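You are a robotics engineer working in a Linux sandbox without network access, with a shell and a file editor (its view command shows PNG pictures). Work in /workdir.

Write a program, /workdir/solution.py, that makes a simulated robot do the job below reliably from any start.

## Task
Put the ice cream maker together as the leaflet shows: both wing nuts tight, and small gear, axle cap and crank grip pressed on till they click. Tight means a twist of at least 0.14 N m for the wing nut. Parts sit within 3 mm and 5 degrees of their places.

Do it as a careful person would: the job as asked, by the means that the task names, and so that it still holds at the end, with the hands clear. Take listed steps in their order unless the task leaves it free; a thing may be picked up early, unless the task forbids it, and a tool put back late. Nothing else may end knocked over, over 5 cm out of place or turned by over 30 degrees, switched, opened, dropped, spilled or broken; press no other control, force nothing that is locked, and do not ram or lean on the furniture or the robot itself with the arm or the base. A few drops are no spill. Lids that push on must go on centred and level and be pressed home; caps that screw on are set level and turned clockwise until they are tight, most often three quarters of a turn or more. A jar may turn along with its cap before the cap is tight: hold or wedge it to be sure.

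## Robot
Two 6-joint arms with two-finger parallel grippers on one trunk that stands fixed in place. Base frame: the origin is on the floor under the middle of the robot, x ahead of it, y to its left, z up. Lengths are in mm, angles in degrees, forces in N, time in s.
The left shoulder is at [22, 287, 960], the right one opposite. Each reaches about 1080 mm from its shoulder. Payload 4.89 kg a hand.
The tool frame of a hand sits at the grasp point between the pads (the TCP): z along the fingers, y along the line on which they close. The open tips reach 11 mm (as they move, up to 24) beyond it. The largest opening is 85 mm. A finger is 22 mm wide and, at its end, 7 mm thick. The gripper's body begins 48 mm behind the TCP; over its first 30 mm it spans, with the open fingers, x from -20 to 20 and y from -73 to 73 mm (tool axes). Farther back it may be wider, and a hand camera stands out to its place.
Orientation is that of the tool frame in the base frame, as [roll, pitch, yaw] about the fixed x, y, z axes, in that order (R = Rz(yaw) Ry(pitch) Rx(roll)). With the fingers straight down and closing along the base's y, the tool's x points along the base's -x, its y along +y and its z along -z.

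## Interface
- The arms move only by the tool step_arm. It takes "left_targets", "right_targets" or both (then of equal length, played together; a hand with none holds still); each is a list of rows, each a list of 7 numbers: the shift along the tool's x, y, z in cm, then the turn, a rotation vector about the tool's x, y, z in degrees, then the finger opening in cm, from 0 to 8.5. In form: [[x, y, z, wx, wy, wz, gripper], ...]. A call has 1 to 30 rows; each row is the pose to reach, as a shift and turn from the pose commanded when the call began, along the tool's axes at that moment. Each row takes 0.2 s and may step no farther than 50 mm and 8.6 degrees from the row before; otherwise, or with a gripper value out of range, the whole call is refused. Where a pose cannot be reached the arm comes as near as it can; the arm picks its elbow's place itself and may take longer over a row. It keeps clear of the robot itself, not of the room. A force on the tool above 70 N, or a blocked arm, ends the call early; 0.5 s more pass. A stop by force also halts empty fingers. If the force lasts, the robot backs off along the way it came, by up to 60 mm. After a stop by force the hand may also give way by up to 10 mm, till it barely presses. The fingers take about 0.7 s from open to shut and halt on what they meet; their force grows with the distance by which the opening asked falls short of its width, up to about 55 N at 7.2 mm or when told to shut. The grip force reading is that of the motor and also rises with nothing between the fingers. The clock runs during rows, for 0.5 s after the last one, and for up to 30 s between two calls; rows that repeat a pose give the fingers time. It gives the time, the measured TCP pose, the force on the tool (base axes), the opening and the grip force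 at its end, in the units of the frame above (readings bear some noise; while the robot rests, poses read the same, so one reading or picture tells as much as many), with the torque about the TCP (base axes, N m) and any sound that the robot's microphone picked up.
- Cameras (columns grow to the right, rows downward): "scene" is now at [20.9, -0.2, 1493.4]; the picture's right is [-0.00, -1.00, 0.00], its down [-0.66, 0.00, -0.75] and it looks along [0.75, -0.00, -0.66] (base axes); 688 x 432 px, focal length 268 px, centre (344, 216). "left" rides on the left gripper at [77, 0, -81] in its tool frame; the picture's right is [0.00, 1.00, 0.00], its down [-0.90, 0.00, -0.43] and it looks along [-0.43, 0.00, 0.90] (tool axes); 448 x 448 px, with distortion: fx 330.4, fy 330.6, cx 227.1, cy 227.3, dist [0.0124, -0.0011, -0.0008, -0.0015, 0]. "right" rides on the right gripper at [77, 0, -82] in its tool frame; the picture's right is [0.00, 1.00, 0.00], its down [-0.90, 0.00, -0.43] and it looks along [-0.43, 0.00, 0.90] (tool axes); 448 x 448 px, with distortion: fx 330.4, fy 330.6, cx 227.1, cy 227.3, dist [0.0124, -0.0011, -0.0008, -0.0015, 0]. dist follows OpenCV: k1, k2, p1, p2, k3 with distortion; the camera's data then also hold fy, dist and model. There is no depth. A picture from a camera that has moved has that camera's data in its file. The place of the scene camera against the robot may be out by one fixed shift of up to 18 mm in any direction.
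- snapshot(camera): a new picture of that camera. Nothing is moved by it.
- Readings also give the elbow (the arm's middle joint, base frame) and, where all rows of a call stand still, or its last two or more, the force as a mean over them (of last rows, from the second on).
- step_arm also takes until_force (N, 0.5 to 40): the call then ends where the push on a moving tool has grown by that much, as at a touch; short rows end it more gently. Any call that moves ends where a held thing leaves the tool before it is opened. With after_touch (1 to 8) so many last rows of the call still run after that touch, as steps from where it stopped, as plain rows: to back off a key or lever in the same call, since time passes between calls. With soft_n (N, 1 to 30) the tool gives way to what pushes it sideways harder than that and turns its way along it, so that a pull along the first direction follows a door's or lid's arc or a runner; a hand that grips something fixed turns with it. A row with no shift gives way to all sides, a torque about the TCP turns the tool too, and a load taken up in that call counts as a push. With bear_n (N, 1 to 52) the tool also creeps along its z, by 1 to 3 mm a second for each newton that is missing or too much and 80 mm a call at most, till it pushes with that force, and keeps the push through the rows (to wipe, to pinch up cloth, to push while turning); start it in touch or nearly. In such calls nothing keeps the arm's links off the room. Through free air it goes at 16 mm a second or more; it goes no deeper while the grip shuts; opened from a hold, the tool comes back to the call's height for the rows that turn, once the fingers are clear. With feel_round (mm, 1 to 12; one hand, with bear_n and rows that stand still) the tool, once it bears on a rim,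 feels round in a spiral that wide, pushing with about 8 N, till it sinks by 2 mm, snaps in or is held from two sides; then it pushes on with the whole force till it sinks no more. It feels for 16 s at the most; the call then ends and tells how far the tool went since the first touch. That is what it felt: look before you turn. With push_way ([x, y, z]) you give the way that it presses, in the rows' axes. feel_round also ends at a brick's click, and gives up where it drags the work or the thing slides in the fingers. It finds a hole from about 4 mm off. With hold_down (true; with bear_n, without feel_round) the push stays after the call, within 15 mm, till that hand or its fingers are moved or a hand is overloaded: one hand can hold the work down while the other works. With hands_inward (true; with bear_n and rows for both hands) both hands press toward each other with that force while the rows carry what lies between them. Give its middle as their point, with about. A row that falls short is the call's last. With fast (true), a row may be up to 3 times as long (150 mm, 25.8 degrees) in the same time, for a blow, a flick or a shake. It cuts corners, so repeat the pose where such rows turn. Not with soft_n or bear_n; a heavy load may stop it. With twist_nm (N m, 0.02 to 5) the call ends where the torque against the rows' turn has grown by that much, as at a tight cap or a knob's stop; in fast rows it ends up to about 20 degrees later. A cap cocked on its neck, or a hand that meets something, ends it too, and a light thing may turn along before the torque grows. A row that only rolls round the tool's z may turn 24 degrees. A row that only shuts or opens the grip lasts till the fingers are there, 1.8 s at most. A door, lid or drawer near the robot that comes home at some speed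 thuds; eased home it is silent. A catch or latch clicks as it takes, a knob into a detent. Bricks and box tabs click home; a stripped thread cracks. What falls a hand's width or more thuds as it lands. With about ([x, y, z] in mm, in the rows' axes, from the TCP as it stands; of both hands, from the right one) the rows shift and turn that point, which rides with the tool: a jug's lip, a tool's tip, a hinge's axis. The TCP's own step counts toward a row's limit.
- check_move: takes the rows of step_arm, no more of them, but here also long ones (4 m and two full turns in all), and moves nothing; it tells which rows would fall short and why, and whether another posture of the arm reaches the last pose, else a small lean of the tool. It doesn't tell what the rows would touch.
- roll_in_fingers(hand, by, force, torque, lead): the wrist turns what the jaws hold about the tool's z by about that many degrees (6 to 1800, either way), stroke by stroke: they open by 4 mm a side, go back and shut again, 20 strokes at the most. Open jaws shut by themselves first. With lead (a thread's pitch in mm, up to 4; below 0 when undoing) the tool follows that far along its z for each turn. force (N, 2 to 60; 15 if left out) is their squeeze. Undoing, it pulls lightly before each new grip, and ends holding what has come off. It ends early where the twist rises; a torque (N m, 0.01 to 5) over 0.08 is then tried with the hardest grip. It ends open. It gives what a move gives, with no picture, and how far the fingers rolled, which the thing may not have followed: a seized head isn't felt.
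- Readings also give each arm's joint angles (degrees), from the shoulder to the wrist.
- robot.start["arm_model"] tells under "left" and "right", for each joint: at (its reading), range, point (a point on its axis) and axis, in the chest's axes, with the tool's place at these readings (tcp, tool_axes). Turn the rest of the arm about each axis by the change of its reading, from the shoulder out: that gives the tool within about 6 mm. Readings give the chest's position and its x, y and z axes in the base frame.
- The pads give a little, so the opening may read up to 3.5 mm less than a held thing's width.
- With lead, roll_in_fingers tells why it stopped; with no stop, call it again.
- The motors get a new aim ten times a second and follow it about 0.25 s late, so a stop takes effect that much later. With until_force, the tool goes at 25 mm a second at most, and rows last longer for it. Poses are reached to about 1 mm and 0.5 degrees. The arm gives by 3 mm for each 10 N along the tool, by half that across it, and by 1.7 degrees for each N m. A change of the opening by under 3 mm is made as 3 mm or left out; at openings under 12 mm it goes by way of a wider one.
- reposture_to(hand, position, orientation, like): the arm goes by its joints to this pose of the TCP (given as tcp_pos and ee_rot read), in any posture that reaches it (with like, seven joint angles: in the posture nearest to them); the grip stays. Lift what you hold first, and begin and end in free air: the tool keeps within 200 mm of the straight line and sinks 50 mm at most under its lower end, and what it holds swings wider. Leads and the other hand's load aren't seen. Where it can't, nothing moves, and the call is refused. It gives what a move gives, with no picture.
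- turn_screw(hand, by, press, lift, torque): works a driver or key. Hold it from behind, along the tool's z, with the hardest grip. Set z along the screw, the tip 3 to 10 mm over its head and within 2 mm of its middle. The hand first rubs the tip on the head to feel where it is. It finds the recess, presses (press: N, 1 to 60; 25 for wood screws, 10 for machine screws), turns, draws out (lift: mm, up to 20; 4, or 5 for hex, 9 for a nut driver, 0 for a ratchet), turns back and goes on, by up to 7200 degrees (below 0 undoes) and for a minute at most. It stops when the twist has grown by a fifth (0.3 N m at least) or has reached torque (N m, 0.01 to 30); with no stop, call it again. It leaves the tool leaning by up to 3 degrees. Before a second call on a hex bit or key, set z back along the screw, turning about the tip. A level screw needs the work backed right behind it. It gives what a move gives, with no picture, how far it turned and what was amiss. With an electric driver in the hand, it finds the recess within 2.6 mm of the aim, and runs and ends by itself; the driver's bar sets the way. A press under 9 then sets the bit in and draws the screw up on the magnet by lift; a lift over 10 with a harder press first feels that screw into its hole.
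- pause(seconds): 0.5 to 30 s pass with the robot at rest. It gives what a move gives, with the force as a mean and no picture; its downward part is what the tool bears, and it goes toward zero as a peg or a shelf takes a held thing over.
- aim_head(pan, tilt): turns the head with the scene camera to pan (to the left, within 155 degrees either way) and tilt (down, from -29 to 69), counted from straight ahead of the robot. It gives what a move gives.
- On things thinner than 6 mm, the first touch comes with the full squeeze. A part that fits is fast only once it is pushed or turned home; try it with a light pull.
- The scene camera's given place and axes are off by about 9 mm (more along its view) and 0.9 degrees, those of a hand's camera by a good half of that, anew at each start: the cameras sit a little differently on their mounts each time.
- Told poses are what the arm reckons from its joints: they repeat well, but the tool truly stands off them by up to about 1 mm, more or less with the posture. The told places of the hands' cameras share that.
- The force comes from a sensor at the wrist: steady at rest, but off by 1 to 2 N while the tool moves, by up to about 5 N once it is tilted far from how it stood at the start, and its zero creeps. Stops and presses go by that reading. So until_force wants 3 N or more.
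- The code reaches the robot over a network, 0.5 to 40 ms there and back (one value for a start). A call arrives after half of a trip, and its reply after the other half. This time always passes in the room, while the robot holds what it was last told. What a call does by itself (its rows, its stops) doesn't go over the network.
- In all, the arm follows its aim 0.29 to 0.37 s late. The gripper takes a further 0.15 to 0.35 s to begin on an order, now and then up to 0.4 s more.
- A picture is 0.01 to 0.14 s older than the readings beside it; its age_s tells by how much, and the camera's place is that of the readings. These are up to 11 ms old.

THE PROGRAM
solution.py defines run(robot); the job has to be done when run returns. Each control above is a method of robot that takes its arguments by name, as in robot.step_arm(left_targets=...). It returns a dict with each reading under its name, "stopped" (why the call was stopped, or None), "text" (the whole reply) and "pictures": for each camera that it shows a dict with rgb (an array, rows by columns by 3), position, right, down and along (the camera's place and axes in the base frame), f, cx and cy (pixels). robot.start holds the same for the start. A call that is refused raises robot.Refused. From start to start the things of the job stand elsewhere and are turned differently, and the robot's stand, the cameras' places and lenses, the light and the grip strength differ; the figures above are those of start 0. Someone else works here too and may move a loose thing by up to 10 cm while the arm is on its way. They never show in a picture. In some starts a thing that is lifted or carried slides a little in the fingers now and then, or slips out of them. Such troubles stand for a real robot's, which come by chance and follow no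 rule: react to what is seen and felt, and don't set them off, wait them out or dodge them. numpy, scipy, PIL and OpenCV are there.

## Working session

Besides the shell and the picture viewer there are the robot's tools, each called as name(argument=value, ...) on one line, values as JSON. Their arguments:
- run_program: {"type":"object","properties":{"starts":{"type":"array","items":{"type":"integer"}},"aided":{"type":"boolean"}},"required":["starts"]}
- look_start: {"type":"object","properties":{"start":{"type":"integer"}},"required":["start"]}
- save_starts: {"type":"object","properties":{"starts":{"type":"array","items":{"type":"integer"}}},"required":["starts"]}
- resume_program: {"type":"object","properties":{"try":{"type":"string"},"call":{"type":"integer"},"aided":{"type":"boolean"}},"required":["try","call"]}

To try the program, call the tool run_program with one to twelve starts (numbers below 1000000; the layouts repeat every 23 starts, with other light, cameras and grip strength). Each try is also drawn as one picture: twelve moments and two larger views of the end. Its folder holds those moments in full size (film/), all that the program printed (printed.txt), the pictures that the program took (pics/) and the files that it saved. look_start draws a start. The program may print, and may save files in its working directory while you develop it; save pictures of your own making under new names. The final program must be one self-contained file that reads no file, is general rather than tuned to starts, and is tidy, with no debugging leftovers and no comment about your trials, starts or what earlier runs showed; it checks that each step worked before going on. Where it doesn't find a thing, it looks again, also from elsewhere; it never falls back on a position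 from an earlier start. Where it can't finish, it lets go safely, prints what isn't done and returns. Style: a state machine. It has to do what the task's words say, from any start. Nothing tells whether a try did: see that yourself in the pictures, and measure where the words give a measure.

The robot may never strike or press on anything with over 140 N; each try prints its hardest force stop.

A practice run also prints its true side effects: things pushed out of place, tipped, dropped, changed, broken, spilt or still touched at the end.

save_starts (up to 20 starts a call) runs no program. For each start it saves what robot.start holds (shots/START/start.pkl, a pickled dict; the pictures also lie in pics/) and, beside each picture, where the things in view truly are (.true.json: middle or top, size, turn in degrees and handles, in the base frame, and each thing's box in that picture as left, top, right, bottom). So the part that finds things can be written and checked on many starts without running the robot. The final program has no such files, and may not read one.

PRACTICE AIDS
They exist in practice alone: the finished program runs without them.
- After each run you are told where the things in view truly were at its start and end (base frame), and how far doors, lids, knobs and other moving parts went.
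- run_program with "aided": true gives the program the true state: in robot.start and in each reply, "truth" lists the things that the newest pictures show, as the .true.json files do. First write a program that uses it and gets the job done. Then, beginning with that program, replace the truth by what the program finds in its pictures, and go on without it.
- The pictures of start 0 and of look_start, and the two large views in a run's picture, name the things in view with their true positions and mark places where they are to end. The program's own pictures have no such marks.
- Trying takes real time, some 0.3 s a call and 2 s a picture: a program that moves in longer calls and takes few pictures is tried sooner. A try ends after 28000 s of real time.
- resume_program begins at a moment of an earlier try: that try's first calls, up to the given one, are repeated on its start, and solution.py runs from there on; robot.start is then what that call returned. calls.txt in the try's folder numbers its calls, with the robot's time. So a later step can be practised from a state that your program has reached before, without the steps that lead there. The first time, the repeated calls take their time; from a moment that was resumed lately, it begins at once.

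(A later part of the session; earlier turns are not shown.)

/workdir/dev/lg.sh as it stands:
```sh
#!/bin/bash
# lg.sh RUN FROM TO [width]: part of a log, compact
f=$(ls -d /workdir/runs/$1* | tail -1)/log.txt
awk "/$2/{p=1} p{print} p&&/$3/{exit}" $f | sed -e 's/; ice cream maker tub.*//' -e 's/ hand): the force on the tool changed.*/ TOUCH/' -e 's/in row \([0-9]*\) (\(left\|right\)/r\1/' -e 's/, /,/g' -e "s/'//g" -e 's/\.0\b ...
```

```bash
cd /workdir && for r in 102 113 94 96; do echo "--- $r"; dev/lg.sh 021_start$r '== line_up dasher' '== check\|== set_down' 150 | grep -v '^ \. ' | head -14; done; echo; dev/lg.sh 021_start96 '== look left wing' 'XXX' 150 | grep -v '^ \. \|^stroke.*twist 0$\|== choose\|== plan'
```

```text
--- 102
== line_up dasher call 71 time 135.4
held 0.33 slip [-0.65 0.13 -0. ] moved [-0.35 -0.53 0.18] [-0.11 0.06 -0.13] [840.7 98.2 917.6] tilt 0.4 yaw -179.7 #12
 truth dasher [840,98,978] yaw 90 tilt 0 z [917,1039]
machine 0.53 [841.3 100. 758.4] tilt 0 yaw -0.3 #13
== insert dasher call 76 time 145
held 0.43 slip [8.7 1.13 0. ] moved [ 3.16 1.45 -19.93] [ 1.33 -17.68 -0.54] [819.8 79.6 841.3] tilt 17.7 yaw 178.9 #14
 truth dasher [841,100,917] yaw 89 tilt 0 z [856,977]
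machine 0.5 [841.2 99.6 758.5] tilt 0 yaw 0.1 #15
 base can 0.58 [-0.8 0.1 11.6] tilt 0.3 yaw 60 #16
peck 0 foot [-0.31 0.51 57.06] gate 90
!! TROUBLE Trouble(the part met something on its way down)
== recover dasher call 87 time 163.5
== set_down dasher call 88 time 165.9
set down [725. 269.5 755.4] tilt 0.3 yaw -0.1
--- 113
== line_up dasher call 65 time 135.8
held 0.26 slip [-4.36 -0.49 -0. ] moved [-0.87 2.51 9.99] [ -1.13 -16.64 0.11] [871.4 27.9 931.4] tilt 16.7 yaw 0.9 #10
 truth dasher [890,1,978] yaw 91 tilt 0 z [917,1038]
machine 0.56 [891. -0.3 759.1] tilt 0 yaw -0.2 #11
held 0.42 slip [ 4.71 -0.62 -0. ] moved [ 2.91 -3.75 0.05] [ 0.23 7.42 -1.26] [899.7 -15.6 917.6] tilt 7.5 yaw 0.8 #12
 truth dasher [901,-15,971] yaw 90 tilt 17 z [904,1039]
machine 0.57 [890.9 -0. 759.1] tilt 0 yaw -0.3 #13
== insert dasher call 72 time 147.8
held 0.37 slip [-0.27 -0.01 -0. ] moved [-0.12 0.24 0.02] [ 0.15 0.22 -0.1 ] [891.2 -1. 856.9] tilt 0.5 yaw 0.1 #14
 truth dasher [895,-7,910] yaw 89 tilt 9 z [845,975]
machine 0.54 [890.8 -0.1 759.1] tilt 0 yaw -0.1 #15
 base can 0.43 [-0.6 -0.4 11.5] tilt 0.3 yaw 104.8 #16
peck 0 foot [-0.78 -0.64 87.13] gate 90
felt [ 0.51 -7.2 73.85] or is held from two sides; the commanded pose is now the measured one
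--- 94
== line_up dasher call 97 time 191.3
held 0.29 slip [0.58 0.23 0. ] moved [ 0.37 0.49 -0.11] [ 0.23 -0.28 0.11] [890.4 -98.8 917.9] tilt 0.2 yaw -179.9 #17
 truth dasher [890,-100,978] yaw -90 tilt 0 z [918,1039]
machine 0.52 [889.9 -99. 759. ] tilt 0 yaw 0.2 #18
== insert dasher call 101 time 196
held 0.31 slip [-0.21 0.1 -0. ] moved [ 0.04 -0.23 0.04] [0.13 0.11 0.05] [890.3 -98.1 856.3] tilt 0.3 yaw -179.8 #19
 truth dasher [890,-99,917] yaw -90 tilt 0 z [856,977]
machine 0.49 [890. -99.2 759.1] tilt 0 yaw 0.3 #20
 base can 0.66 [-0.4 -0.1 11.6] tilt 0.2 yaw 120 #21
peck 0 foot [-1.31 0.87 24.73] gate 90
held 0.48 slip [ 0.08 -0.17 -0. ] moved [-0.14 0.11 -0.01] [ 0.08 0.02 -0.06] [888.5 -98.2 783.8] tilt 0.4 yaw -179.7 #22
 truth dasher [889,-99,844] yaw -90 tilt 0 z [784,905]
machine 0.5 [889.9 -99.3 759.3] tilt 0 yaw -0.1 #23
 base can 0.51 [-0.3 -0. 11.6] tilt 0.2 yaw 120 #24
--- 96
== line_up dasher call 69 time 138.1
held 0.32 slip [ 0.17 0.14 -0. ] moved [-0.04 -0.21 -0.05] [-0.19 0.08 0. ] [839.3 -0.8 917.9] tilt 0.5 yaw 0.3 #10
 truth dasher [840,-1,978] yaw 91 tilt 0 z [917,1038]
machine 0.53 [840. -0.6 758.7] tilt 0 yaw -0 #11
== insert dasher call 74 time 147.9
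held 0.36 slip [ 0.03 -0.2 -0. ] moved [ 0.19 0.08 -0.01] [ 0.06 -0.05 -0.21] [839.9 -0.2 855.7] tilt 0.4 yaw -0.1 #12
 truth dasher [840,0,916] yaw 90 tilt 1 z [855,976]
machine 0.49 [840.2 -0.2 758.7] tilt 0 yaw 0 #13
 base can 0.51 [-1.1 0.2 11.8] tilt 0.2 yaw 59.3 #14
peck 0 foot [-0.66 0.22 25.6 ] gate 90
held 0.51 slip [0.02 0.18 0. ] moved [-0.15 -0.11 -0.01] [-0.14 -0.26 -0.02] [838.9 0.2 784.3] tilt 0.4 yaw -0 #15
 truth dasher [840,0,844] yaw 90 tilt 0 z [784,905]
machine 0.42 [839.6 -0.2 759.7] tilt 0 yaw 0.2 #16
 base can 0.47 [-0.7 0.3 11.9] tilt 0.2 yaw 59.3 #17

== look left wing nut call 144 time 272.1
look 0.94 [734.8 82.2 766. ] tilt 91.9 yaw -145 #40
 truth wing nut [730,89,766] yaw -145 tilt 90 z [754,777]; wing nut [644,173,768] yaw -49 tilt 0 z [759,777]
plan [729.6 89.4 765.7] tilt 91.9 yaw -145 roll 17 12.58 left w 9.2 lean 20.79 to [855.9 284.8 765.6] tilt 88 yaw -120
== pick left wing nut call 152 time 288.9
ready 0.52 of 0.62 [-0.3 0.1 -0. ] tilt 0.5 yaw -0.1 #41
 truth wing nut [730,89,766] yaw -145 tilt 90 z [754,777]; wing nut [644,173,768] yaw -49 tilt 0 z [759,777]
== set_down left wing nut call 157 time 307
set down [856.3 284.1 776.8] tilt 88.1 yaw -120.2
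== look left wing nut call 163 time 317.1
look 0.85 [851.3 286.1 766. ] tilt 91 yaw -120.9 #42
 truth wing nut [844,291,766] yaw -121 tilt 90 z [754,777]; wing nut [644,173,768] yaw -49 tilt 0 z [759,777]
plan [843.6 290.7 765.8] tilt 91 yaw -120.9 roll 17 8.16 left w 9.2 lean 16.91 to [704.4 -68.2 761.5] tilt 24 yaw 150
== pick left wing nut call 170 time 328.9
ready 0.5 of 0.58 [-0.1 0.1 0.3] tilt 0.4 yaw 0 #43
 truth wing nut [844,291,766] yaw -121 tilt 90 z [754,777]; wing nut [644,173,768] yaw -49 tilt 0 z [759,777]
== set_down left wing nut call 175 time 347.8
set down [704.6 -68.1 762.6] tilt 23.8 yaw 150.2
== look left wing nut call 182 time 363
look 0.81 [704.2 -69.3 758.5] tilt 0 yaw 149 #44
 truth wing nut [704,-69,768] yaw 149 tilt 0 z [759,777]; wing nut [644,173,768] yaw -49 tilt 0 z [759,777]
plan [704.2 -69.3 767.5] tilt 0 yaw 149 roll 0 1.55 left w 14 lean 0.02 to None
== pick left wing nut call 190 time 380.4
ready 0.53 of 0.52 [0.4 0.2 0. ] tilt 0.2 yaw 0.3 #45
 truth wing nut [704,-69,768] yaw 149 tilt 0 z [759,777]; wing nut [644,173,768] yaw -49 tilt 0 z [759,777]
== line_up left wing nut call 197 time 398.3
held 0.52 slip [-0.62 0.15 0. ] moved [ 0.49 -0.11 0.39] [-0.02 0.39 0.1 ] [840. 73.6 916.6] tilt 0.5 yaw -30.3 #46
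 truth wing nut [839,74,926] yaw 149 tilt 1 z [917,935]; wing nut [644,173,768] yaw -49 tilt 0 z [759,777]
machine 0.37 [840.4 -0.2 758.8] tilt 0 yaw -0.1 #47
== insert left wing nut call 201 time 403.2
held 0.52 slip [-0.02 -0.34 0. ] moved [-0.16 -0.31 0.01] [-0.02 0.28 -0.12] [840.5 73.5 895.9] tilt 0.2 yaw -30.2 #48
 truth wing nut [840,74,905] yaw 149 tilt 1 z [896,914]; wing nut [644,173,768] yaw -49 tilt 0 z [759,777]
machine 0.34 [840.5 -0.2 758.7] tilt 0 yaw -0.2 #49
 base bridge 0.42 [ 0.8 0.2 107.5] tilt 0.1 yaw 0.2 #50
peck 0 foot [ 0.4 73.53 123.29] gate 130
seated [ 0.4 73.53 123.29] of 123
== screw left wing nut call 208 time 413.3
machine 0.43 [840.2 -0.1 758.8] tilt 0 yaw -0.5 #51
 base nut 0.57 [ 0.1 73.6 123. ] tilt 0.4 yaw -32 #52
stroke 13 angle -41.82 twist 0.25
== check left wing nut call 246 time 525.5
machine 0.53 [840.9 0.5 758.9] tilt 0 yaw -1.4 #53
check 0.55 off [-0.57 0.01 0.53] tilt 1.64 yaw 51.98 #54
 truth wing nut [842,74,885] yaw 52 tilt 0 z [876,894]; wing nut [644,173,768] yaw -49 tilt 0 z [759,777]
== look right wing nut call 250 time 530.4
look 0.77 [644.2 172.9 759.2] tilt 0 yaw 131.7 #55
 truth wing nut [842,74,885] yaw 52 tilt 0 z [876,894]; wing nut [644,173,768] yaw -49 tilt 0 z [759,777]
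plan [644.2 172.9 768.1] tilt 0 yaw 131.7 roll -0 1.51 right w 14 lean 0.02 to None
== pick right wing nut call 257 time 543.1
ready 0.41 of 0.56 [-0.8 -0. -0. ] tilt 0.2 yaw -0.7 #56
 truth wing nut [842,74,885] yaw 52 tilt 0 z [876,894]; wing nut [644,173,768] yaw -49 tilt 0 z [759,777]
== line_up right wing nut call 264 time 563.5
held 0.46 slip [-0.59 0.53 -0. ] moved [0.71 0.02 0.36] [0.04 0.02 0.09] [840.5 -73.2 917.3] tilt 0.5 yaw -46.6 #57
 truth wing nut [842,74,885] yaw 52 tilt 0 z [876,894]; wing nut [840,-74,926] yaw -47 tilt 1 z [916,935]
machine 0.45 [840.8 1. 758.7] tilt 0 yaw -1.3 #58
== insert right wing nut call 268 time 568.7
held 0.45 slip [ 0.14 0.14 -0. ] moved [ 0.02 0.18 -0.09] [-0.15 -0.01 0.28] [839.8 -72.6 895.6] tilt 0.2 yaw -46.4 #59
 truth wing nut [842,74,885] yaw 52 tilt 0 z [876,894]; wing nut [839,-73,904] yaw -46 tilt 0 z [895,913]
machine 0.4 [840.7 0.9 758.6] tilt 0 yaw -1.4 #60
 base bridge 0.54 [ 0.8 0.2 107.5] tilt 0.1 yaw 0.2 #61
peck 0 foot [ 0.81 -73.36 124.22] gate 130
seated [ 0.81 -73.36 124.22] of 123
== screw right wing nut call 275 time 577.9
machine 0.46 [840.8 0.1 758.7] tilt 0 yaw -1.2 #62
 base nut 0.49 [ 0.5 -73.3 123. ] tilt 0.2 yaw -47.3 #63
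stroke 12 angle 22.51 twist 0.28
== check right wing nut call 313 time 686.2
machine 0.54 [840.6 0.6 758.5] tilt 0 yaw -1.1 #64
check 0.46 off [ 1.01 0.08 -0.36] tilt 0.92 yaw 31.08 #65
 truth wing nut [842,74,885] yaw 52 tilt 0 z [876,894]; wing nut [840,-73,885] yaw -148 tilt 0 z [876,894]
== look flanged bush call 317 time 691.1
look 0.94 [791.3 410.9 759.2] tilt 0 yaw 3.2 #66
 truth flanged bush [791,411,767] yaw 78 tilt 0 z [759,776]
plan [791.3 410.9 767.7] tilt 0 yaw 3.2 roll -0 1.76 left w 24 lean 8.01 to None
== pick flanged bush call 325 time 707.1
ready 0.59 of 0.65 [0.1 0.3 0. ] tilt 0.2 yaw 0.1 #67
 truth flanged bush [791,411,767] yaw 78 tilt 0 z [759,776]
== line_up flanged bush call 330 time 719.2
held 0.47 slip [ 0.38 0.02 -0. ] moved [ 0.06 -0.33 -0.19] [ 0.01 -0.12 -0.01] [840.7 0.3 916.4] tilt 0.3 yaw 103.5 #68
 truth flanged bush [840,0,925] yaw 172 tilt 0 z [916,933]
machine 0.42 [841. 0.3 760. ] tilt 0 yaw -1.2 #69
== insert flanged bush call 334 time 725.2
held 0.5 slip [-0.05 -0.1 -0. ] moved [0.08 0.07 0.03] [-0.01 0.02 -0. ] [840.7 0.5 903.4] tilt 0.4 yaw 104.1 #70
 truth flanged bush [841,0,912] yaw 172 tilt 0 z [903,920]
machine 0.43 [841. 0.4 760. ] tilt 0 yaw -1.1 #71
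 base dasher 0 [-1.3 0.2 15.1] tilt 0.4 yaw -0.1 #72
peck 0 foot [ -0.45 0.66 121.4 ] gate 136
held 0.52 slip [-0.01 -0.07 0. ] moved [0.06 0.02 0. ] [-0.01 -0.34 -0.02] [840.6 1.2 881.4] tilt 0.4 yaw 104.1 #73
 truth flanged bush [840,1,890] yaw 172 tilt 1 z [881,898]
machine 0.43 [841.1 0.4 759.8] tilt 0 yaw -1.1 #74
 base bridge 0.53 [ 0.7 0.2 107.5] tilt 0.1 yaw 0.2 #75
peck 0 foot [ 0.9 0.03 108.76] gate 116.7
seated [ 0.9 0.03 108.76] of 109.5
== check flanged bush call 344 time 738
machine 0.48 [841.4 0.5 759. ] tilt 0 yaw -1.2 #76
check 0.73 off [ 0.19 -0.26 -0.56] tilt 0.51 yaw 103.63 #77
 truth flanged bush [841,0,876] yaw 172 tilt 0 z [868,885]
== look wheel spacer call 348 time 744.5
look 0.77 [882.3 377.9 759. ] tilt 0 yaw 2.5 #78
 truth wheel spacer [882,378,763] yaw 116 tilt 0 z [759,768]
plan [882.3 377.9 763.5] tilt 0 yaw 2.5 roll 0 2.68 left w 24 lean 15.98 to None
== pick wheel spacer call 355 time 757.7
ready 0.67 of 0.58 [0.2 0.1 0. ] tilt 0 yaw -0.1 #79
 truth wheel spacer [882,378,763] yaw 116 tilt 0 z [759,768]
== line_up wheel spacer call 361 time 770.5
held 0.54 slip [-0.15 -0.12 0. ] moved [-0.01 0.18 0.06] [ 0.06 -0.08 0.01] [898.2 -1. 925.6] tilt 0.2 yaw 133.9 #80
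 truth wheel spacer [898,-1,930] yaw -160 tilt 1 z [925,935]
machine 0.41 [840.1 -0.1 758.7] tilt 0 yaw -1.3 #81
== insert wheel spacer call 364 time 775.2
held 0.53 slip [0.38 0.04 0. ] moved [ 0.21 -0.28 -0.15] [ 0.06 -0.06 -0.01] [898.1 -1.1 912.1] tilt 0.2 yaw 133.5 #82
 truth wheel spacer [898,-1,917] yaw -160 tilt 1 z [912,921]
machine 0.42 [840.3 -0. 758.8] tilt 0 yaw -1.1 #83
 base bridge 0.5 [ 0.6 0.3 107.5] tilt 0.1 yaw 0.2 #84
peck 0 foot [ 58.32 0.43 145.64] gate 147
felt [ 63.79 -2.95 116.94] head pan,tilt: [0.7,43.6]
seated [ 63.79 -2.95 116.94] of 117
== check wheel spacer call 374 time 807.2
machine 0.38 [847. 9.2 759.7] tilt 0 yaw -13.2 #85
check 0.48 off [ 0.87 -0.93 -0.47] tilt 0.39 yaw 123.85 #86
 truth wheel spacer [903,-4,880] yaw -157 tilt 0 z [876,885]
== look small gear call 378 time 815.7
look 0.84 [ 833.2 -381.8 758.3] tilt 0 yaw 0.6 #87
 truth small gear [833,-382,764] yaw -162 tilt 0 z [759,769]
plan [ 833.2 -381.8 763.3] tilt 0 yaw 0.6 roll 0 2.05 right w 34.3 lean 7.98 to None
== pick small gear call 383 time 826
ready 0.63 of 0.58 [-0.4 -0.1 0. ] tilt 0.1 yaw -0.1 #88
 truth small gear [833,-382,764] yaw -162 tilt 0 z [759,769]
== line_up small gear call 388 time 837
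held 0.62 slip [ 0.15 0.34 -0. ] moved [ 0.36 -0.06 -0.08] [ 0.01 -0.11 -0.09] [847.6 8.5 918.6] tilt 0.2 yaw -121.3 #89
 truth small gear [847,8,925] yaw 77 tilt 1 z [920,930]
machine 0.46 [847. 9.4 758.6] tilt 0 yaw -13.2 #90
== insert small gear call 391 time 842.9
held 0.64 slip [ 0.03 0.22 -0. ] moved [ 0.21 -0.09 -0.01] [ 0.05 -0.15 -0.04] [847.7 9.4 901.6] tilt 0.3 yaw -121.3 #91
 truth small gear [847,9,908] yaw 77 tilt 1 z [902,913]
machine 0.45 [847.1 9.3 758.6] tilt 0 yaw -13.3 #92
 base bridge 0.53 [ 0.7 0.2 107.5] tilt 0.1 yaw 0.2 #93
peck 0 foot [ 1.05 0.43 126.63] gate 136
seated [ 1.05 0.43 126.63] of 127
== press small gear call 400 time 854.6
machine 0.49 [846.9 9.5 758.7] tilt 0 yaw -13.3 #94
 base gear 0.62 [ 1.1 1. 127. ] tilt 0 yaw -107.9 #95
== check small gear call 409 time 865.7
machine 0.47 [846.7 9.6 758.6] tilt 0 yaw -13.4 #96
check 0.59 off [ 1.43 0.82 -0.35] tilt 0.56 yaw -121.54 #97
 truth small gear [848,10,890] yaw 77 tilt 0 z [885,895]
== look crank wheel call 413 time 872.6
look 0.78 [ 714.7 -179.8 758.5] tilt 0 yaw -180 #98
 truth crank wheel [715,-180,774] yaw -90 tilt 0 z [759,789]
plan [ 714.7 -179.8 773.5] tilt 0 yaw -180 roll 0 1.44 right w 7.8 lean 24 to None
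== pick crank wheel call 417 time 879
ready 0.59 of 0.51 [-0.2 0.1 0. ] tilt 0.1 yaw -0.1 #99
 truth crank wheel [715,-180,774] yaw -90 tilt 0 z [759,789]
!! TROUBLE Trouble(the part is not in the hand)
== recover crank wheel call 421 time 889.2
== seek crank wheel call 423 time 893.2
found wheel 0.8 [ 715. -179.9 773.6] tilt 0 yaw -0.1 roll 0
== look crank wheel call 430 time 903.8
look 0.77 [ 715.1 -179.9 758.5] tilt 0 yaw 0.1 #100
 truth crank wheel [715,-180,774] yaw -90 tilt 0 z [759,789]
plan [ 715.1 -179.9 773.5] tilt 0 yaw 0.1 roll -0 1.74 right w 7.8 lean 23.99 to None
== pick crank wheel call 434 time 910.7
ready 0.67 of 0.58 [ 0.1 -0.2 0. ] tilt 0.2 yaw -0.1 #101
 truth crank wheel [715,-180,774] yaw -90 tilt 0 z [759,789]
!! TROUBLE Trouble(the part is caught)
== recover crank wheel call 440 time 923.5
== seek crank wheel call 442 time 927.5
found wheel 0.79 [ 718.5 -177.2 773.6] tilt 0 yaw -3.4 roll 0
== look crank wheel call 449 time 939.7
look 0.84 [ 718.4 -177.4 758.6] tilt 0 yaw -3.4 #102
 truth crank wheel [719,-177,774] yaw -93 tilt 0 z [759,789]
plan [ 718.4 -177.4 773.6] tilt 0 yaw -3.4 roll -0 1.83 right w 7.8 lean 32 to None
== pick crank wheel call 453 time 946.2
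ready 0.67 of 0.57 [0.6 0.5 0. ] tilt 0.2 yaw -0 #103
 truth crank wheel [719,-177,774] yaw -93 tilt 0 z [759,789]
== line_up crank wheel call 459 time 960
held 0.54 slip [0.16 0.34 0. ] moved [ 0.37 0.08 -0.01] [-0.21 0.09 -0.13] [902.5 -3.3 925.8] tilt 0.4 yaw -13.5 #104
 truth crank wheel [902,-3,942] yaw -103 tilt 0 z [926,957]
machine 0.36 [846.6 9.7 758.6] tilt 0 yaw -14 #105
== insert crank wheel call 462 time 964.1
held 0.52 slip [ 0.12 0.19 -0. ] moved [ 0.21 0.07 -0.01] [-0.01 0.17 -0. ] [902.4 -2.9 912.3] tilt 0.4 yaw -14 #106
 truth crank wheel [902,-3,928] yaw -104 tilt 0 z [913,944]
machine 0.38 [846.8 9.9 758.7] tilt 0 yaw -13.8 #107
 base bridge 0.42 [ 0.7 0.1 107.5] tilt 0.1 yaw 0.1 #108
peck 0 foot [ 57.87 0.52 141.26] gate 147
held 0.55 slip [-0.05 -0.16 -0. ] moved [-0.17 -0.01 0.01] [0.23 0.21 0.07] [902.9 -3.3 900.1] tilt 0.2 yaw -13.5 #109
 truth crank wheel [903,-4,916] yaw -103 tilt 1 z [900,931]
machine 0.39 [847.1 9.7 758.7] tilt 0 yaw -13.5 #110
 base gear 0.6 [ 0.9 1.2 125.7] tilt 0.6 yaw -108.1 #111
peck 0 foot [ 57.35 0.49 125.31] gate 136
seated [ 57.35 0.49 125.31] of 126
== check crank wheel call 473 time 977.9
machine 0.44 [846.5 9.2 758.6] tilt 0 yaw -13.3 #112
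check 0.55 off [ 0.24 -0.07 -0.58] tilt 0.17 yaw -13.38 #113
 truth crank wheel [903,-4,900] yaw -103 tilt 0 z [885,915]
== look axle cap call 477 time 985
look 1 [ 680.1 -284.9 758.7] tilt 0 yaw -0.6 #114
 truth axle cap [680,-285,767] yaw -90 tilt 0 z [759,775]
plan [ 680.1 -284.9 766.4] tilt 0 yaw -0.6 roll 0 1.91 right w 18.2 lean 15.99 to None
== pick axle cap call 484 time 998.5
ready 0.58 of 0.67 [ 0. -0.1 0. ] tilt 0.3 yaw -0.1 #115
 truth axle cap [680,-285,767] yaw -90 tilt 0 z [759,775]
== line_up axle cap call 489 time 1009.9
!! TROUBLE Trouble(the way was blocked: stopped r7 hand): the held thing left the tool; the commanded pose is now the measured one)
== recover axle cap call 491 time 1013.1
== seek axle cap call 493 time 1017.3
found cap 0.68 [ 707.9 -259.8 766.2] tilt 0 yaw -2.7 roll 0
== look axle cap call 500 time 1027.7
look 0.62 [ 707.4 -266.7 767.8] tilt 89.9 yaw 178.8 #116
 truth axle cap [707,-261,767] yaw -80 tilt 180 z [759,775]
plan [ 707.6 -258.9 767.8] tilt 89.9 yaw 178.8 roll -1 3.98 right w 18.2 lean 65.91 to None
== pick axle cap call 506 time 1038.7
ready 0.54 of 0.35 [-0. 0.2 -0.3] tilt 0.4 yaw -0 #117
 truth axle cap [707,-261,767] yaw -80 tilt 180 z [759,775]
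== line_up axle cap call 516 time 1055.2
held 0.24 slip [-0.31 -0.09 0. ] moved [0.17 0.04 0.28] [-0.03 0.18 0.05] [903.3 -3.1 925.9] tilt 0.3 yaw 46.9 #118
 truth axle cap [904,-2,933] yaw -40 tilt 90 z [922,944]
machine 0.4 [846.8 8.9 758.5] tilt 0 yaw -13.5 #119
== insert axle cap call 519 time 1061.8
held 0.3 slip [ 8.94 -0.41 -0. ] moved [ 0.1 -0.44 -10.01] [ 0.23 -23.72 -0.13] [905.7 -2.3 906. ] tilt 23.8 yaw 46.4 #120
 truth axle cap [904,-3,920] yaw -41 tilt 90 z [909,931]
machine 0.39 [847. 9.3 758.7] tilt 0 yaw -13.2 #121
 base bridge 0.5 [ 0.7 0.3 107.5] tilt 0.1 yaw 0.1 #122
peck 0 foot [ 54.38 -2.27 146.35] gate 147
felt [ 55.4 1.25 137.46] or is held from two sides; the commanded pose is now the measured one
seated [ 55.4 1.25 137.46] of 138
== press axle cap call 529 time 1081.6
machine 0.34 [853.6 9.3 758.5] tilt 0 yaw -19.9 #123
 base cap 0.13 [ 55.4 0.8 138. ] tilt 0 yaw 61.1 #124
== check axle cap call 531 time 1083.5
machine 0.43 [853.3 9.3 758.6] tilt 0 yaw -20.2 #125
check 0.19 off [ 0.44 -1.06 0.11] tilt 0.32 yaw 40.65 #126
 truth axle cap [905,8,903] yaw -77 tilt 180 z [895,911]
!! TROUBLE Trouble(the part is not in the machine)
== recover axle cap call 535 time 1088.2
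== withdraw axle cap call 536 time 1091.1
== report axle cap call 537 time 1095.1
```

```bash
cd /workdir && dev/lg.sh 021_start96 '== insert wheel spacer' '== check' 230| grep '^ \. '; echo; dev/lg.sh 021_start96 '== press small gear' '== check' 230| grep '^ \. '; echo; dev/lg.sh 021_start96 '== pick crank wheel call 417' '== seek' 230| grep '^ \. '; echo; dev/lg.sh 021_start96 '== pick crank wheel call 434' '== seek' 230| grep '^ \. '; echo; dev/lg.sh 021_start96 '== pick axle cap call 484' '== seek' 230| grep '^ \. '; echo;  dev/lg.sh 021_start96 '== insert axle cap' '== press' 230| grep '^ \. '; echo; dev/lg.sh 021_start94 '== pick cream can' '== look dasher' 190 | grep -v '^ \. .*w8[45]'
```

```text
 . 365 [776.4] l n1 p[896.6,1.5,953.3] F[-0.5,0.4,0.9] T[-0.03,-0.09,-0.01] w22.5 
 . 366 [777.9] l n4 {uf5} p[896.3,0.6,939.4] F[-0.9,0.1,1.3] T[0.02,-0.11,0.01] w22.5 
 . 368 [779.2] l n2 p[896.4,0.4,936.3] F[-0.3,0.4,0.9] T[-0.04,-0.06,-0.03] w22.5 
 . 369 [780.4] l n2 p[895.5,2.2,936.2] F[-0.1,0.1,0.5] T[0,-0.04,0] w22.5 
 . 370 [781.4] l n2 p[896.5,0.5,935.9] F[-0.7,0.4,0.8] T[-0.04,-0.12,-0.01] w22.5 
 . 371 [782.9] l n15 {uf4} p[896.8,1,931.7] F[-0.3,0.7,0.7] T[-0.07,-0.09,-0.01] w22.5 r4 TOUCH
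 . 372 [803] l n3 {bear_n: 7,feel_round: 3,push_way: [-0.27563735581699916,0.0016777173049726951,0.9612602318534025]} p[902.1,-2.6,903] F[-4.1,4.1,7.5] T[-0.04,-0.18,-0.05] w22.5 
 . 373 [805.3] l n2 p[901.7,-2.5,903] F[-0.9,0.2,0.6] T[-0.03,-0.15,-0.01] w35.1 
 . 374 [807.2] l n6 p[890.6,7.8,956.9] F[-0.6,0,0.4] T[-0.02,-0.11,-0.02] w35.1 

 . 401 [856.1] r n3 p[850.3,13.2,950.5] F[0,1.1,0.2] T[-0.16,0.01,0.01] w13.5 
 . 403 [857.4] r n2 p[850.1,13.8,929.5] F[-0.1,1,0.2] T[-0.16,-0.02,0.02] w13.5 
 . 404 [859.8] r n10 {uf3.5} p[850.3,13.8,920.7] F[-0.4,1.1,1] T[-0.15,-0.05,0] w13.5 r10 TOUCH
 . 405 [860.9] r n2 p[850.2,13.8,920.6] F[-0.3,1.1,3.7] T[-0.16,-0.01,0.01] w13.5 
 . 406 [862] r n2 p[850.2,13.8,920.3] F[-0.5,1.4,8.5] T[-0.21,0.03,0] w13.5 
 . 407 [863.1] r n2 p[851.1,14.5,920.3] F[-1.3,-0.6,12.5] T[-0.15,0.1,-0.01] w13.5 
 . 408 [864.2] r n2 p[850.9,14.5,919.3] F[-1.9,-0.8,18] T[-0.04,0.17,0.01] w14.1 [heard: snap]
 . 409 [865.7] r n4 p[850.8,15,947.8] F[0.3,0,-0.4] T[-0.01,0.02,0.01] w13.5 

 . 418 [884.1] r n17 p[706.9,-156.9,852.9] F[0.4,0.6,-0.4] T[-0.12,0.07,0.04] w18.9 
 . 420 [887.5] r n13 {uf4.5} p[689.1,-174.2,798.8] F[0.1,0.2,-0.9] T[-0.11,0.04,0.03] w18.9 
 . 421 [889.2] r n2 p[689.1,-174.1,798.8] F[-0.1,0.1,-0.9] T[-0.1,0.02,0.03] w0 
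 . 422 [890.7] r n2 p[689.1,-174.1,798.9] F[0.1,0.3,-0.9] T[-0.12,0.04,0.03] w18.9 
 . 423 [893.2] r n6 {uf15} p[700.2,-163,836] F[0.2,1.3,-1.6] T[-0.27,0.09,0.03] w18.9 

 . 435 [915.9] r n18 p[721.5,-200.6,855.1] F[-0.5,0.7,0.3] T[-0.14,-0.06,-0.02] w18.9 
 . 436 [917.2] r n3 p[723.6,-202.4,853.5] F[-0.4,0.2,0.6] T[-0.06,-0.05,-0.01] w18.9 
 . 438 [920.7] r n13 {uf4.5} p[740.9,-185.7,798.5] F[-0.3,0.6,0.7] T[-0.13,-0.03,0.02] w18.9 
 . 439 [922.2] r n2 p[740.9,-185.7,798.4] F[-0.3,0.3,0.3] T[-0.08,-0.03,0.02] w8.1 
 . 440 [923.5] r n4 {uf15} p[740.9,-185.7,812.8] F[-0.3,0.9,0.6] T[-0.16,-0.03,-0.04] w0 r4 hand): the held thing left the tool; the commanded pose is now the measured one 
 . 441 [924.9] r n2 p[740.9,-185.7,812.7] F[-0.4,1,0.6] T[-0.16,-0.04,-0.05] w18.9 
 . 442 [927.5] r n6 {uf15} p[729.6,-196.8,849] F[-0.1,0.9,-0.1] T[-0.12,-0.01,-0.04] w18.9 

 . 485 [1003.5] r n18 p[702.6,-283.7,843.7] F[0.1,0.1,-0.8] T[-0.03,0.05,0] w29.1 
 . 487 [1006.9] r n13 {uf4.5} p[685.6,-284.6,786.5] F[-0.3,0.1,-0.7] T[-0.05,0.01,-0.02] w29.1 
 . 488 [1008.4] r n2 p[685.6,-284.6,786.5] F[-0.2,-0.3,-0.7] T[0.03,0.01,-0.02] w18 
 . 489 [1009.9] r n4 {uf15} p[685.4,-285,800.1] F[0.6,0.4,-0.8] T[-0.08,0.13,-0.03] w18 
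 . 490 [1011] r n1 p[685.7,-285.2,820.6] F[0.6,0.5,-0.7] T[-0.08,0.09,-0.01] w18 
 . 491 [1013.1] r n18 p[774.3,-225.9,858] F[-0.6,1,-0.6] T[-0.16,-0.09,0.02] w0 r7 hand): the held thing left the tool; the commanded pose is now the measured one 
 . 492 [1014.8] r n2 p[774.4,-226,857.7] F[-0.5,0.8,-0.5] T[-0.12,-0.08,0.01] w28.8 
 . 493 [1017.3] r n6 {uf15} p[779.2,-223.8,898] F[0.4,0.3,-1.5] T[-0.09,0.08,0] w28.8 

 . 520 [1063] r n1 p[893.4,-13.7,951.1] F[0.1,0.3,0.4] T[-0.09,0.01,0] w17.7 
 . 521 [1064.5] r n4 {uf5} p[894.4,-13.5,938.4] F[0.7,0.7,0.7] T[-0.14,0.12,0.05] w17.7 
 . 523 [1066.4] r n5 p[898.1,-8.2,941.6] F[0.3,0.9,-0.5] T[-0.13,0.05,-0.01] w17.7 
 . 524 [1067.3] r n3 p[897,-8.1,941.9] F[0.2,0.5,-0.9] T[-0.08,0.02,-0.02] w17.7 
 . 525 [1068.2] r n3 p[895.5,-8.2,942.2] F[-0.1,1.3,-0.3] T[-0.19,-0.04,-0.01] w17.7 
 . 526 [1069.3] r n7 {uf4} p[894.8,-9.2,940.6] F[-0.1,1.2,-0.3] T[-0.17,-0.01,-0.01] w17.7 
 . 527 [1078.2] r n3 {bear_n: 7,feel_round: 3,push_way: [0.1357155724343044,0.006916668563974569,0.9907236966454398]} p[896.3,-6.6,931.6] F[0,1.2,-0.2] T[-0.04,0.01,0.03] w17.1 r3 hand): it sank and bears again,or is held from two
 . 528 [1079.7] r n2 p[896.4,-6.7,931.7] F[0.3,0.4,-0.3] T[-0.04,0.03,0.02] w29.1 
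 . 529 [1081.6] r n6 p[881.6,-17.8,991.1] F[0.6,0.4,-0.4] T[-0.02,0.09,0] w29.1 

== pick cream can call 35 time 78.9
 . 37 [83.2] l n12 p[880.3,107.7,895.2] F[0.2,2.4,0.5] T[-0.26,0.01,-0.02] w15.6 
ready 0.44 of 0.57 [0.1 0.3 0. ] tilt 0.3 yaw -0.1 #1
 truth cream can [920,70,798] yaw -90 tilt 0 z [759,837]
 . 39 [86.8] l n14 {uf4.5} p[879.9,74.6,843.8] F[0,1.6,1] T[-0.12,0,0] w15.6 
 . 40 [88.2] l n2 p[879.7,74.6,843.7] F[-0.5,1.8,1.2] T[-0.13,0.11,-0.02] w5.2 
 . 41 [89.7] l n4 {uf15} p[879.6,74.2,857.3] F[0.1,2,-0.6] T[-0.2,0.04,-0.02] w5.2 
== line_up cream can call 41 time 89.7
 . 42 [91.5] l n5 p[879.6,74,977] F[0,2.2,-0.5] T[-0.21,0.02,0] w5.2 
 . 43 [93.3] l n6 p[849.3,-106.8,1022.6] F[-0.3,2.2,0.9] T[-0.1,0.04,-0.03] w4.8 
 . 44 [94.6] l n3 p[851,-106.7,1002] F[-0.3,1.7,1.1] T[-0.05,0.04,-0.01] w4.8 
held 0.32 slip [4.35 0.1 0.01] moved [ 0.74 -3.1 -8.99] [-0.14 1.24 -0.3 ] [ 892.1 -104.7 908.2] tilt 1.6 yaw 105.1 #2
 truth cream can [893,-106,954] yaw -78 tilt 4 z [910,997]
machine 0.45 [ 889.8 -100.2 759. ] tilt 0 yaw 0.5 #3
 . 46 [96.2] l n3 p[849.2,-105.3,1010.5] F[0.3,2.6,0.1] T[-0.24,0.11,-0.08] w4.8 
held 0.17 slip [ 0.54 0.06 -0. ] moved [ 0.08 -0.53 -0.07] [-0.14 -0.02 0.52] [ 890. -101. 916.6] tilt 0.1 yaw 105.1 #4
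 truth cream can [891,-102,962] yaw -78 tilt 3 z [920,1004]
!! TROUBLE Trouble(the part sits badly in the hand)
== recover cream can call 47 time 96.2
 . 48 [98.9] l n9 {uf15} p[849.1,-105.5,1045.6] F[-0.3,1.6,-0.8] T[-0.18,0.01,0] w4.8 
== set_down cream can call 48 time 98.9
 . 49 [100.1] l n2 p[849.3,-105.2,1085.3] F[-0.1,3.2,0.2] T[-0.3,0.06,-0.05] w4.8 
 . 50 [103.5] l n14 p[758.1,283,895.2] F[0.8,0.3,-2.5] T[-0.03,0.18,-0.03] w4.8 
 . 51 [104.8] l n3 p[758.4,282.7,875] F[1.1,1.1,-2.2] T[-0.12,0.2,0.01] w4.8 
 . 52 [107.8] l n12 {uf4} p[757.8,283.2,849.9] F[1.3,0.7,-1.4] T[-0.07,0.17,0] w4.8 
set down [762.2 242.2 756.2] tilt 0.2 yaw 14.9
 . 53 [109.3] l n2 p[757.8,283.2,849.9] F[1.3,0.5,-0.5] T[-0.1,0.19,-0.02] w16 
 . 54 [111.1] l n6 p[787.4,291.2,901.4] F[0.8,0.5,-0.8] T[-0.12,0.16,-0.03] w16 
== choose cream can call 54 time 111.1
== look cream can call 54 time 111.1
look 0.73 [758.1 240.3 759.1] tilt 0.1 yaw 0.8 #5
 truth cream can [758,240,798] yaw -171 tilt 0 z [759,837]
== plan cream can call 58 time 117
plan [758. 240.4 798.2] tilt 0.1 yaw 0.8 roll 0 1.01 right w 4.5 lean 24.07 to None
== pick cream can call 58 time 117
 . 60 [125] r n18 p[771.6,36.2,956.5] F[0.4,-1.1,0.5] T[0.17,0.06,0.05] w15.6 
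 . 61 [127.1] r n7 p[721.4,210.4,899.6] F[0.2,-1.4,-0.2] T[0.17,0,0.08] w15.6 
ready 0.49 of 0.52 [ 0.8 -0.7 0. ] tilt 0.5 yaw 0.1 #6
 truth cream can [758,240,798] yaw -171 tilt 0 z [759,837]
 . 63 [130.5] r n13 {uf4.5} p[743.2,202.6,844.7] F[0.4,-1.2,0.4] T[0.16,0.05,0.08] w15.6 
 . 64 [131.5] r n2 p[744.3,203.7,844.8] F[0.1,-1.3,0.7] T[0.17,0.04,0.1] w15.6 
 . 65 [133] r n2 p[744.3,203.6,844.8] F[0.1,-1.3,0.5] T[0.08,0.07,0.07] w4.8 
 . 66 [134.7] r n4 {uf15} p[744.1,203.2,858.4] F[1.1,-0.9,-1.7] T[0.07,0.1,0.04] w4.8 
== line_up cream can call 66 time 134.7
 . 67 [135.8] r n1 p[744.4,203.6,878.4] F[0.7,-0.9,-1.8] T[0.07,0.07,0.04] w4.8 
 . 68 [138.5] r n10 p[852.6,-118.7,1068.6] F[0.6,-0.9,-1.1] T[0.14,0.11,0] w4.8 
 . 69 [140.2] r n5 p[853.5,-117.6,1002] F[0,-0.9,-0.7] T[0.14,0.05,0.05] w4.8 
held 0.32 slip [ 3.27 -0.37 0. ] moved [ 1.07 -1.09 -7.65] [ 1.05 -0.4 0.53] [891.8 -99.3 909.7] tilt 1.3 yaw 120.3 #7
 truth cream can [892,-102,956] yaw 141 tilt 1 z [916,997]
machine 0.52 [ 889.8 -100.2 758.9] tilt 0 yaw 0.3 #8
 . 71 [141.8] r n3 p[852.3,-116.9,1010.1] F[0.7,-0.6,-1.2] T[0.08,0.13,-0.02] w4.8 
held 0.23 slip [ 0.17 -0.02 -0. ] moved [ 0.1 -0.13 -0.04] [-0.11 0.13 0.17] [ 889.9 -100.6 917.1] tilt 0.2 yaw 120.2 #9
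 truth cream can [890,-102,964] yaw 141 tilt 1 z [924,1003]
machine 0.49 [ 889.7 -100.2 758.9] tilt 0 yaw 0.6 #10
== insert cream can call 72 time 141.8
 . 73 [143] r n1 p[852.2,-116.9,1010.5] F[0.7,-0.7,-1.6] T[0.08,0.12,-0.02] w4.8 
 . 74 [149.2] r n28 {uf5} p[852.8,-116.9,878.7] F[0.3,-0.9,-0.6] T[0.15,0.09,0.04] w4.8 
held 0.23 slip [ 0.17 -0.11 -0. ] moved [ 0.18 -0.09 -0.04] [0. 0.12 0.21] [ 890.6 -100.7 785.6] tilt 0.3 yaw 120.5 #11
 truth cream can [890,-102,832] yaw 142 tilt 1 z [793,872]
machine 0.36 [ 890.4 -100. 759. ] tilt 0 yaw 0.1 #12
 . 76 [150.5] r n2 p[852.9,-115.7,875.3] F[0.2,-1.1,-0.3] T[0.2,0.09,0.05] w4.8 
 . 77 [151.6] r n2 p[852.8,-116.9,875.1] F[-0.1,-0.9,-0.5] T[0.17,0.07,0.05] w4.8 
 . 78 [152.6] r n2 p[853,-116,875.4] F[0.8,-1.3,-0.4] T[0.22,0.16,0.02] w4.8 
 . 79 [154.7] r n7 {uf4} p[852.9,-116,862.1] F[0.3,-1.4,-0.3] T[0.25,0.11,0.05] w4.8 
peck 0 foot [-0.12 0.58 9.95] gate 20
seated [-0.12 0.58 9.95] of 12
 . 80 [156.1] r n2 p[852.9,-116,862.1] F[0.2,-1.2,0.8] T[0.22,0.05,0.05] w16 
 . 81 [157.8] r n5 p[841.4,-94.2,916.9] F[0.5,-1,0.1] T[0.16,0.05,0.01] w16 
== check cream can call 81 time 157.8
machine 0.56 [890.2 -99.7 759.2] tilt 0 yaw 0.2 #13
check 0.72 off [-0.37 0.16 -0.45] tilt 0.19 yaw 120.17 #14
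 truth cream can [890,-100,810] yaw 143 tilt 0 z [771,849]
== choose cream can call 86 time 165.1
== look dasher call 86 time 165.1
```

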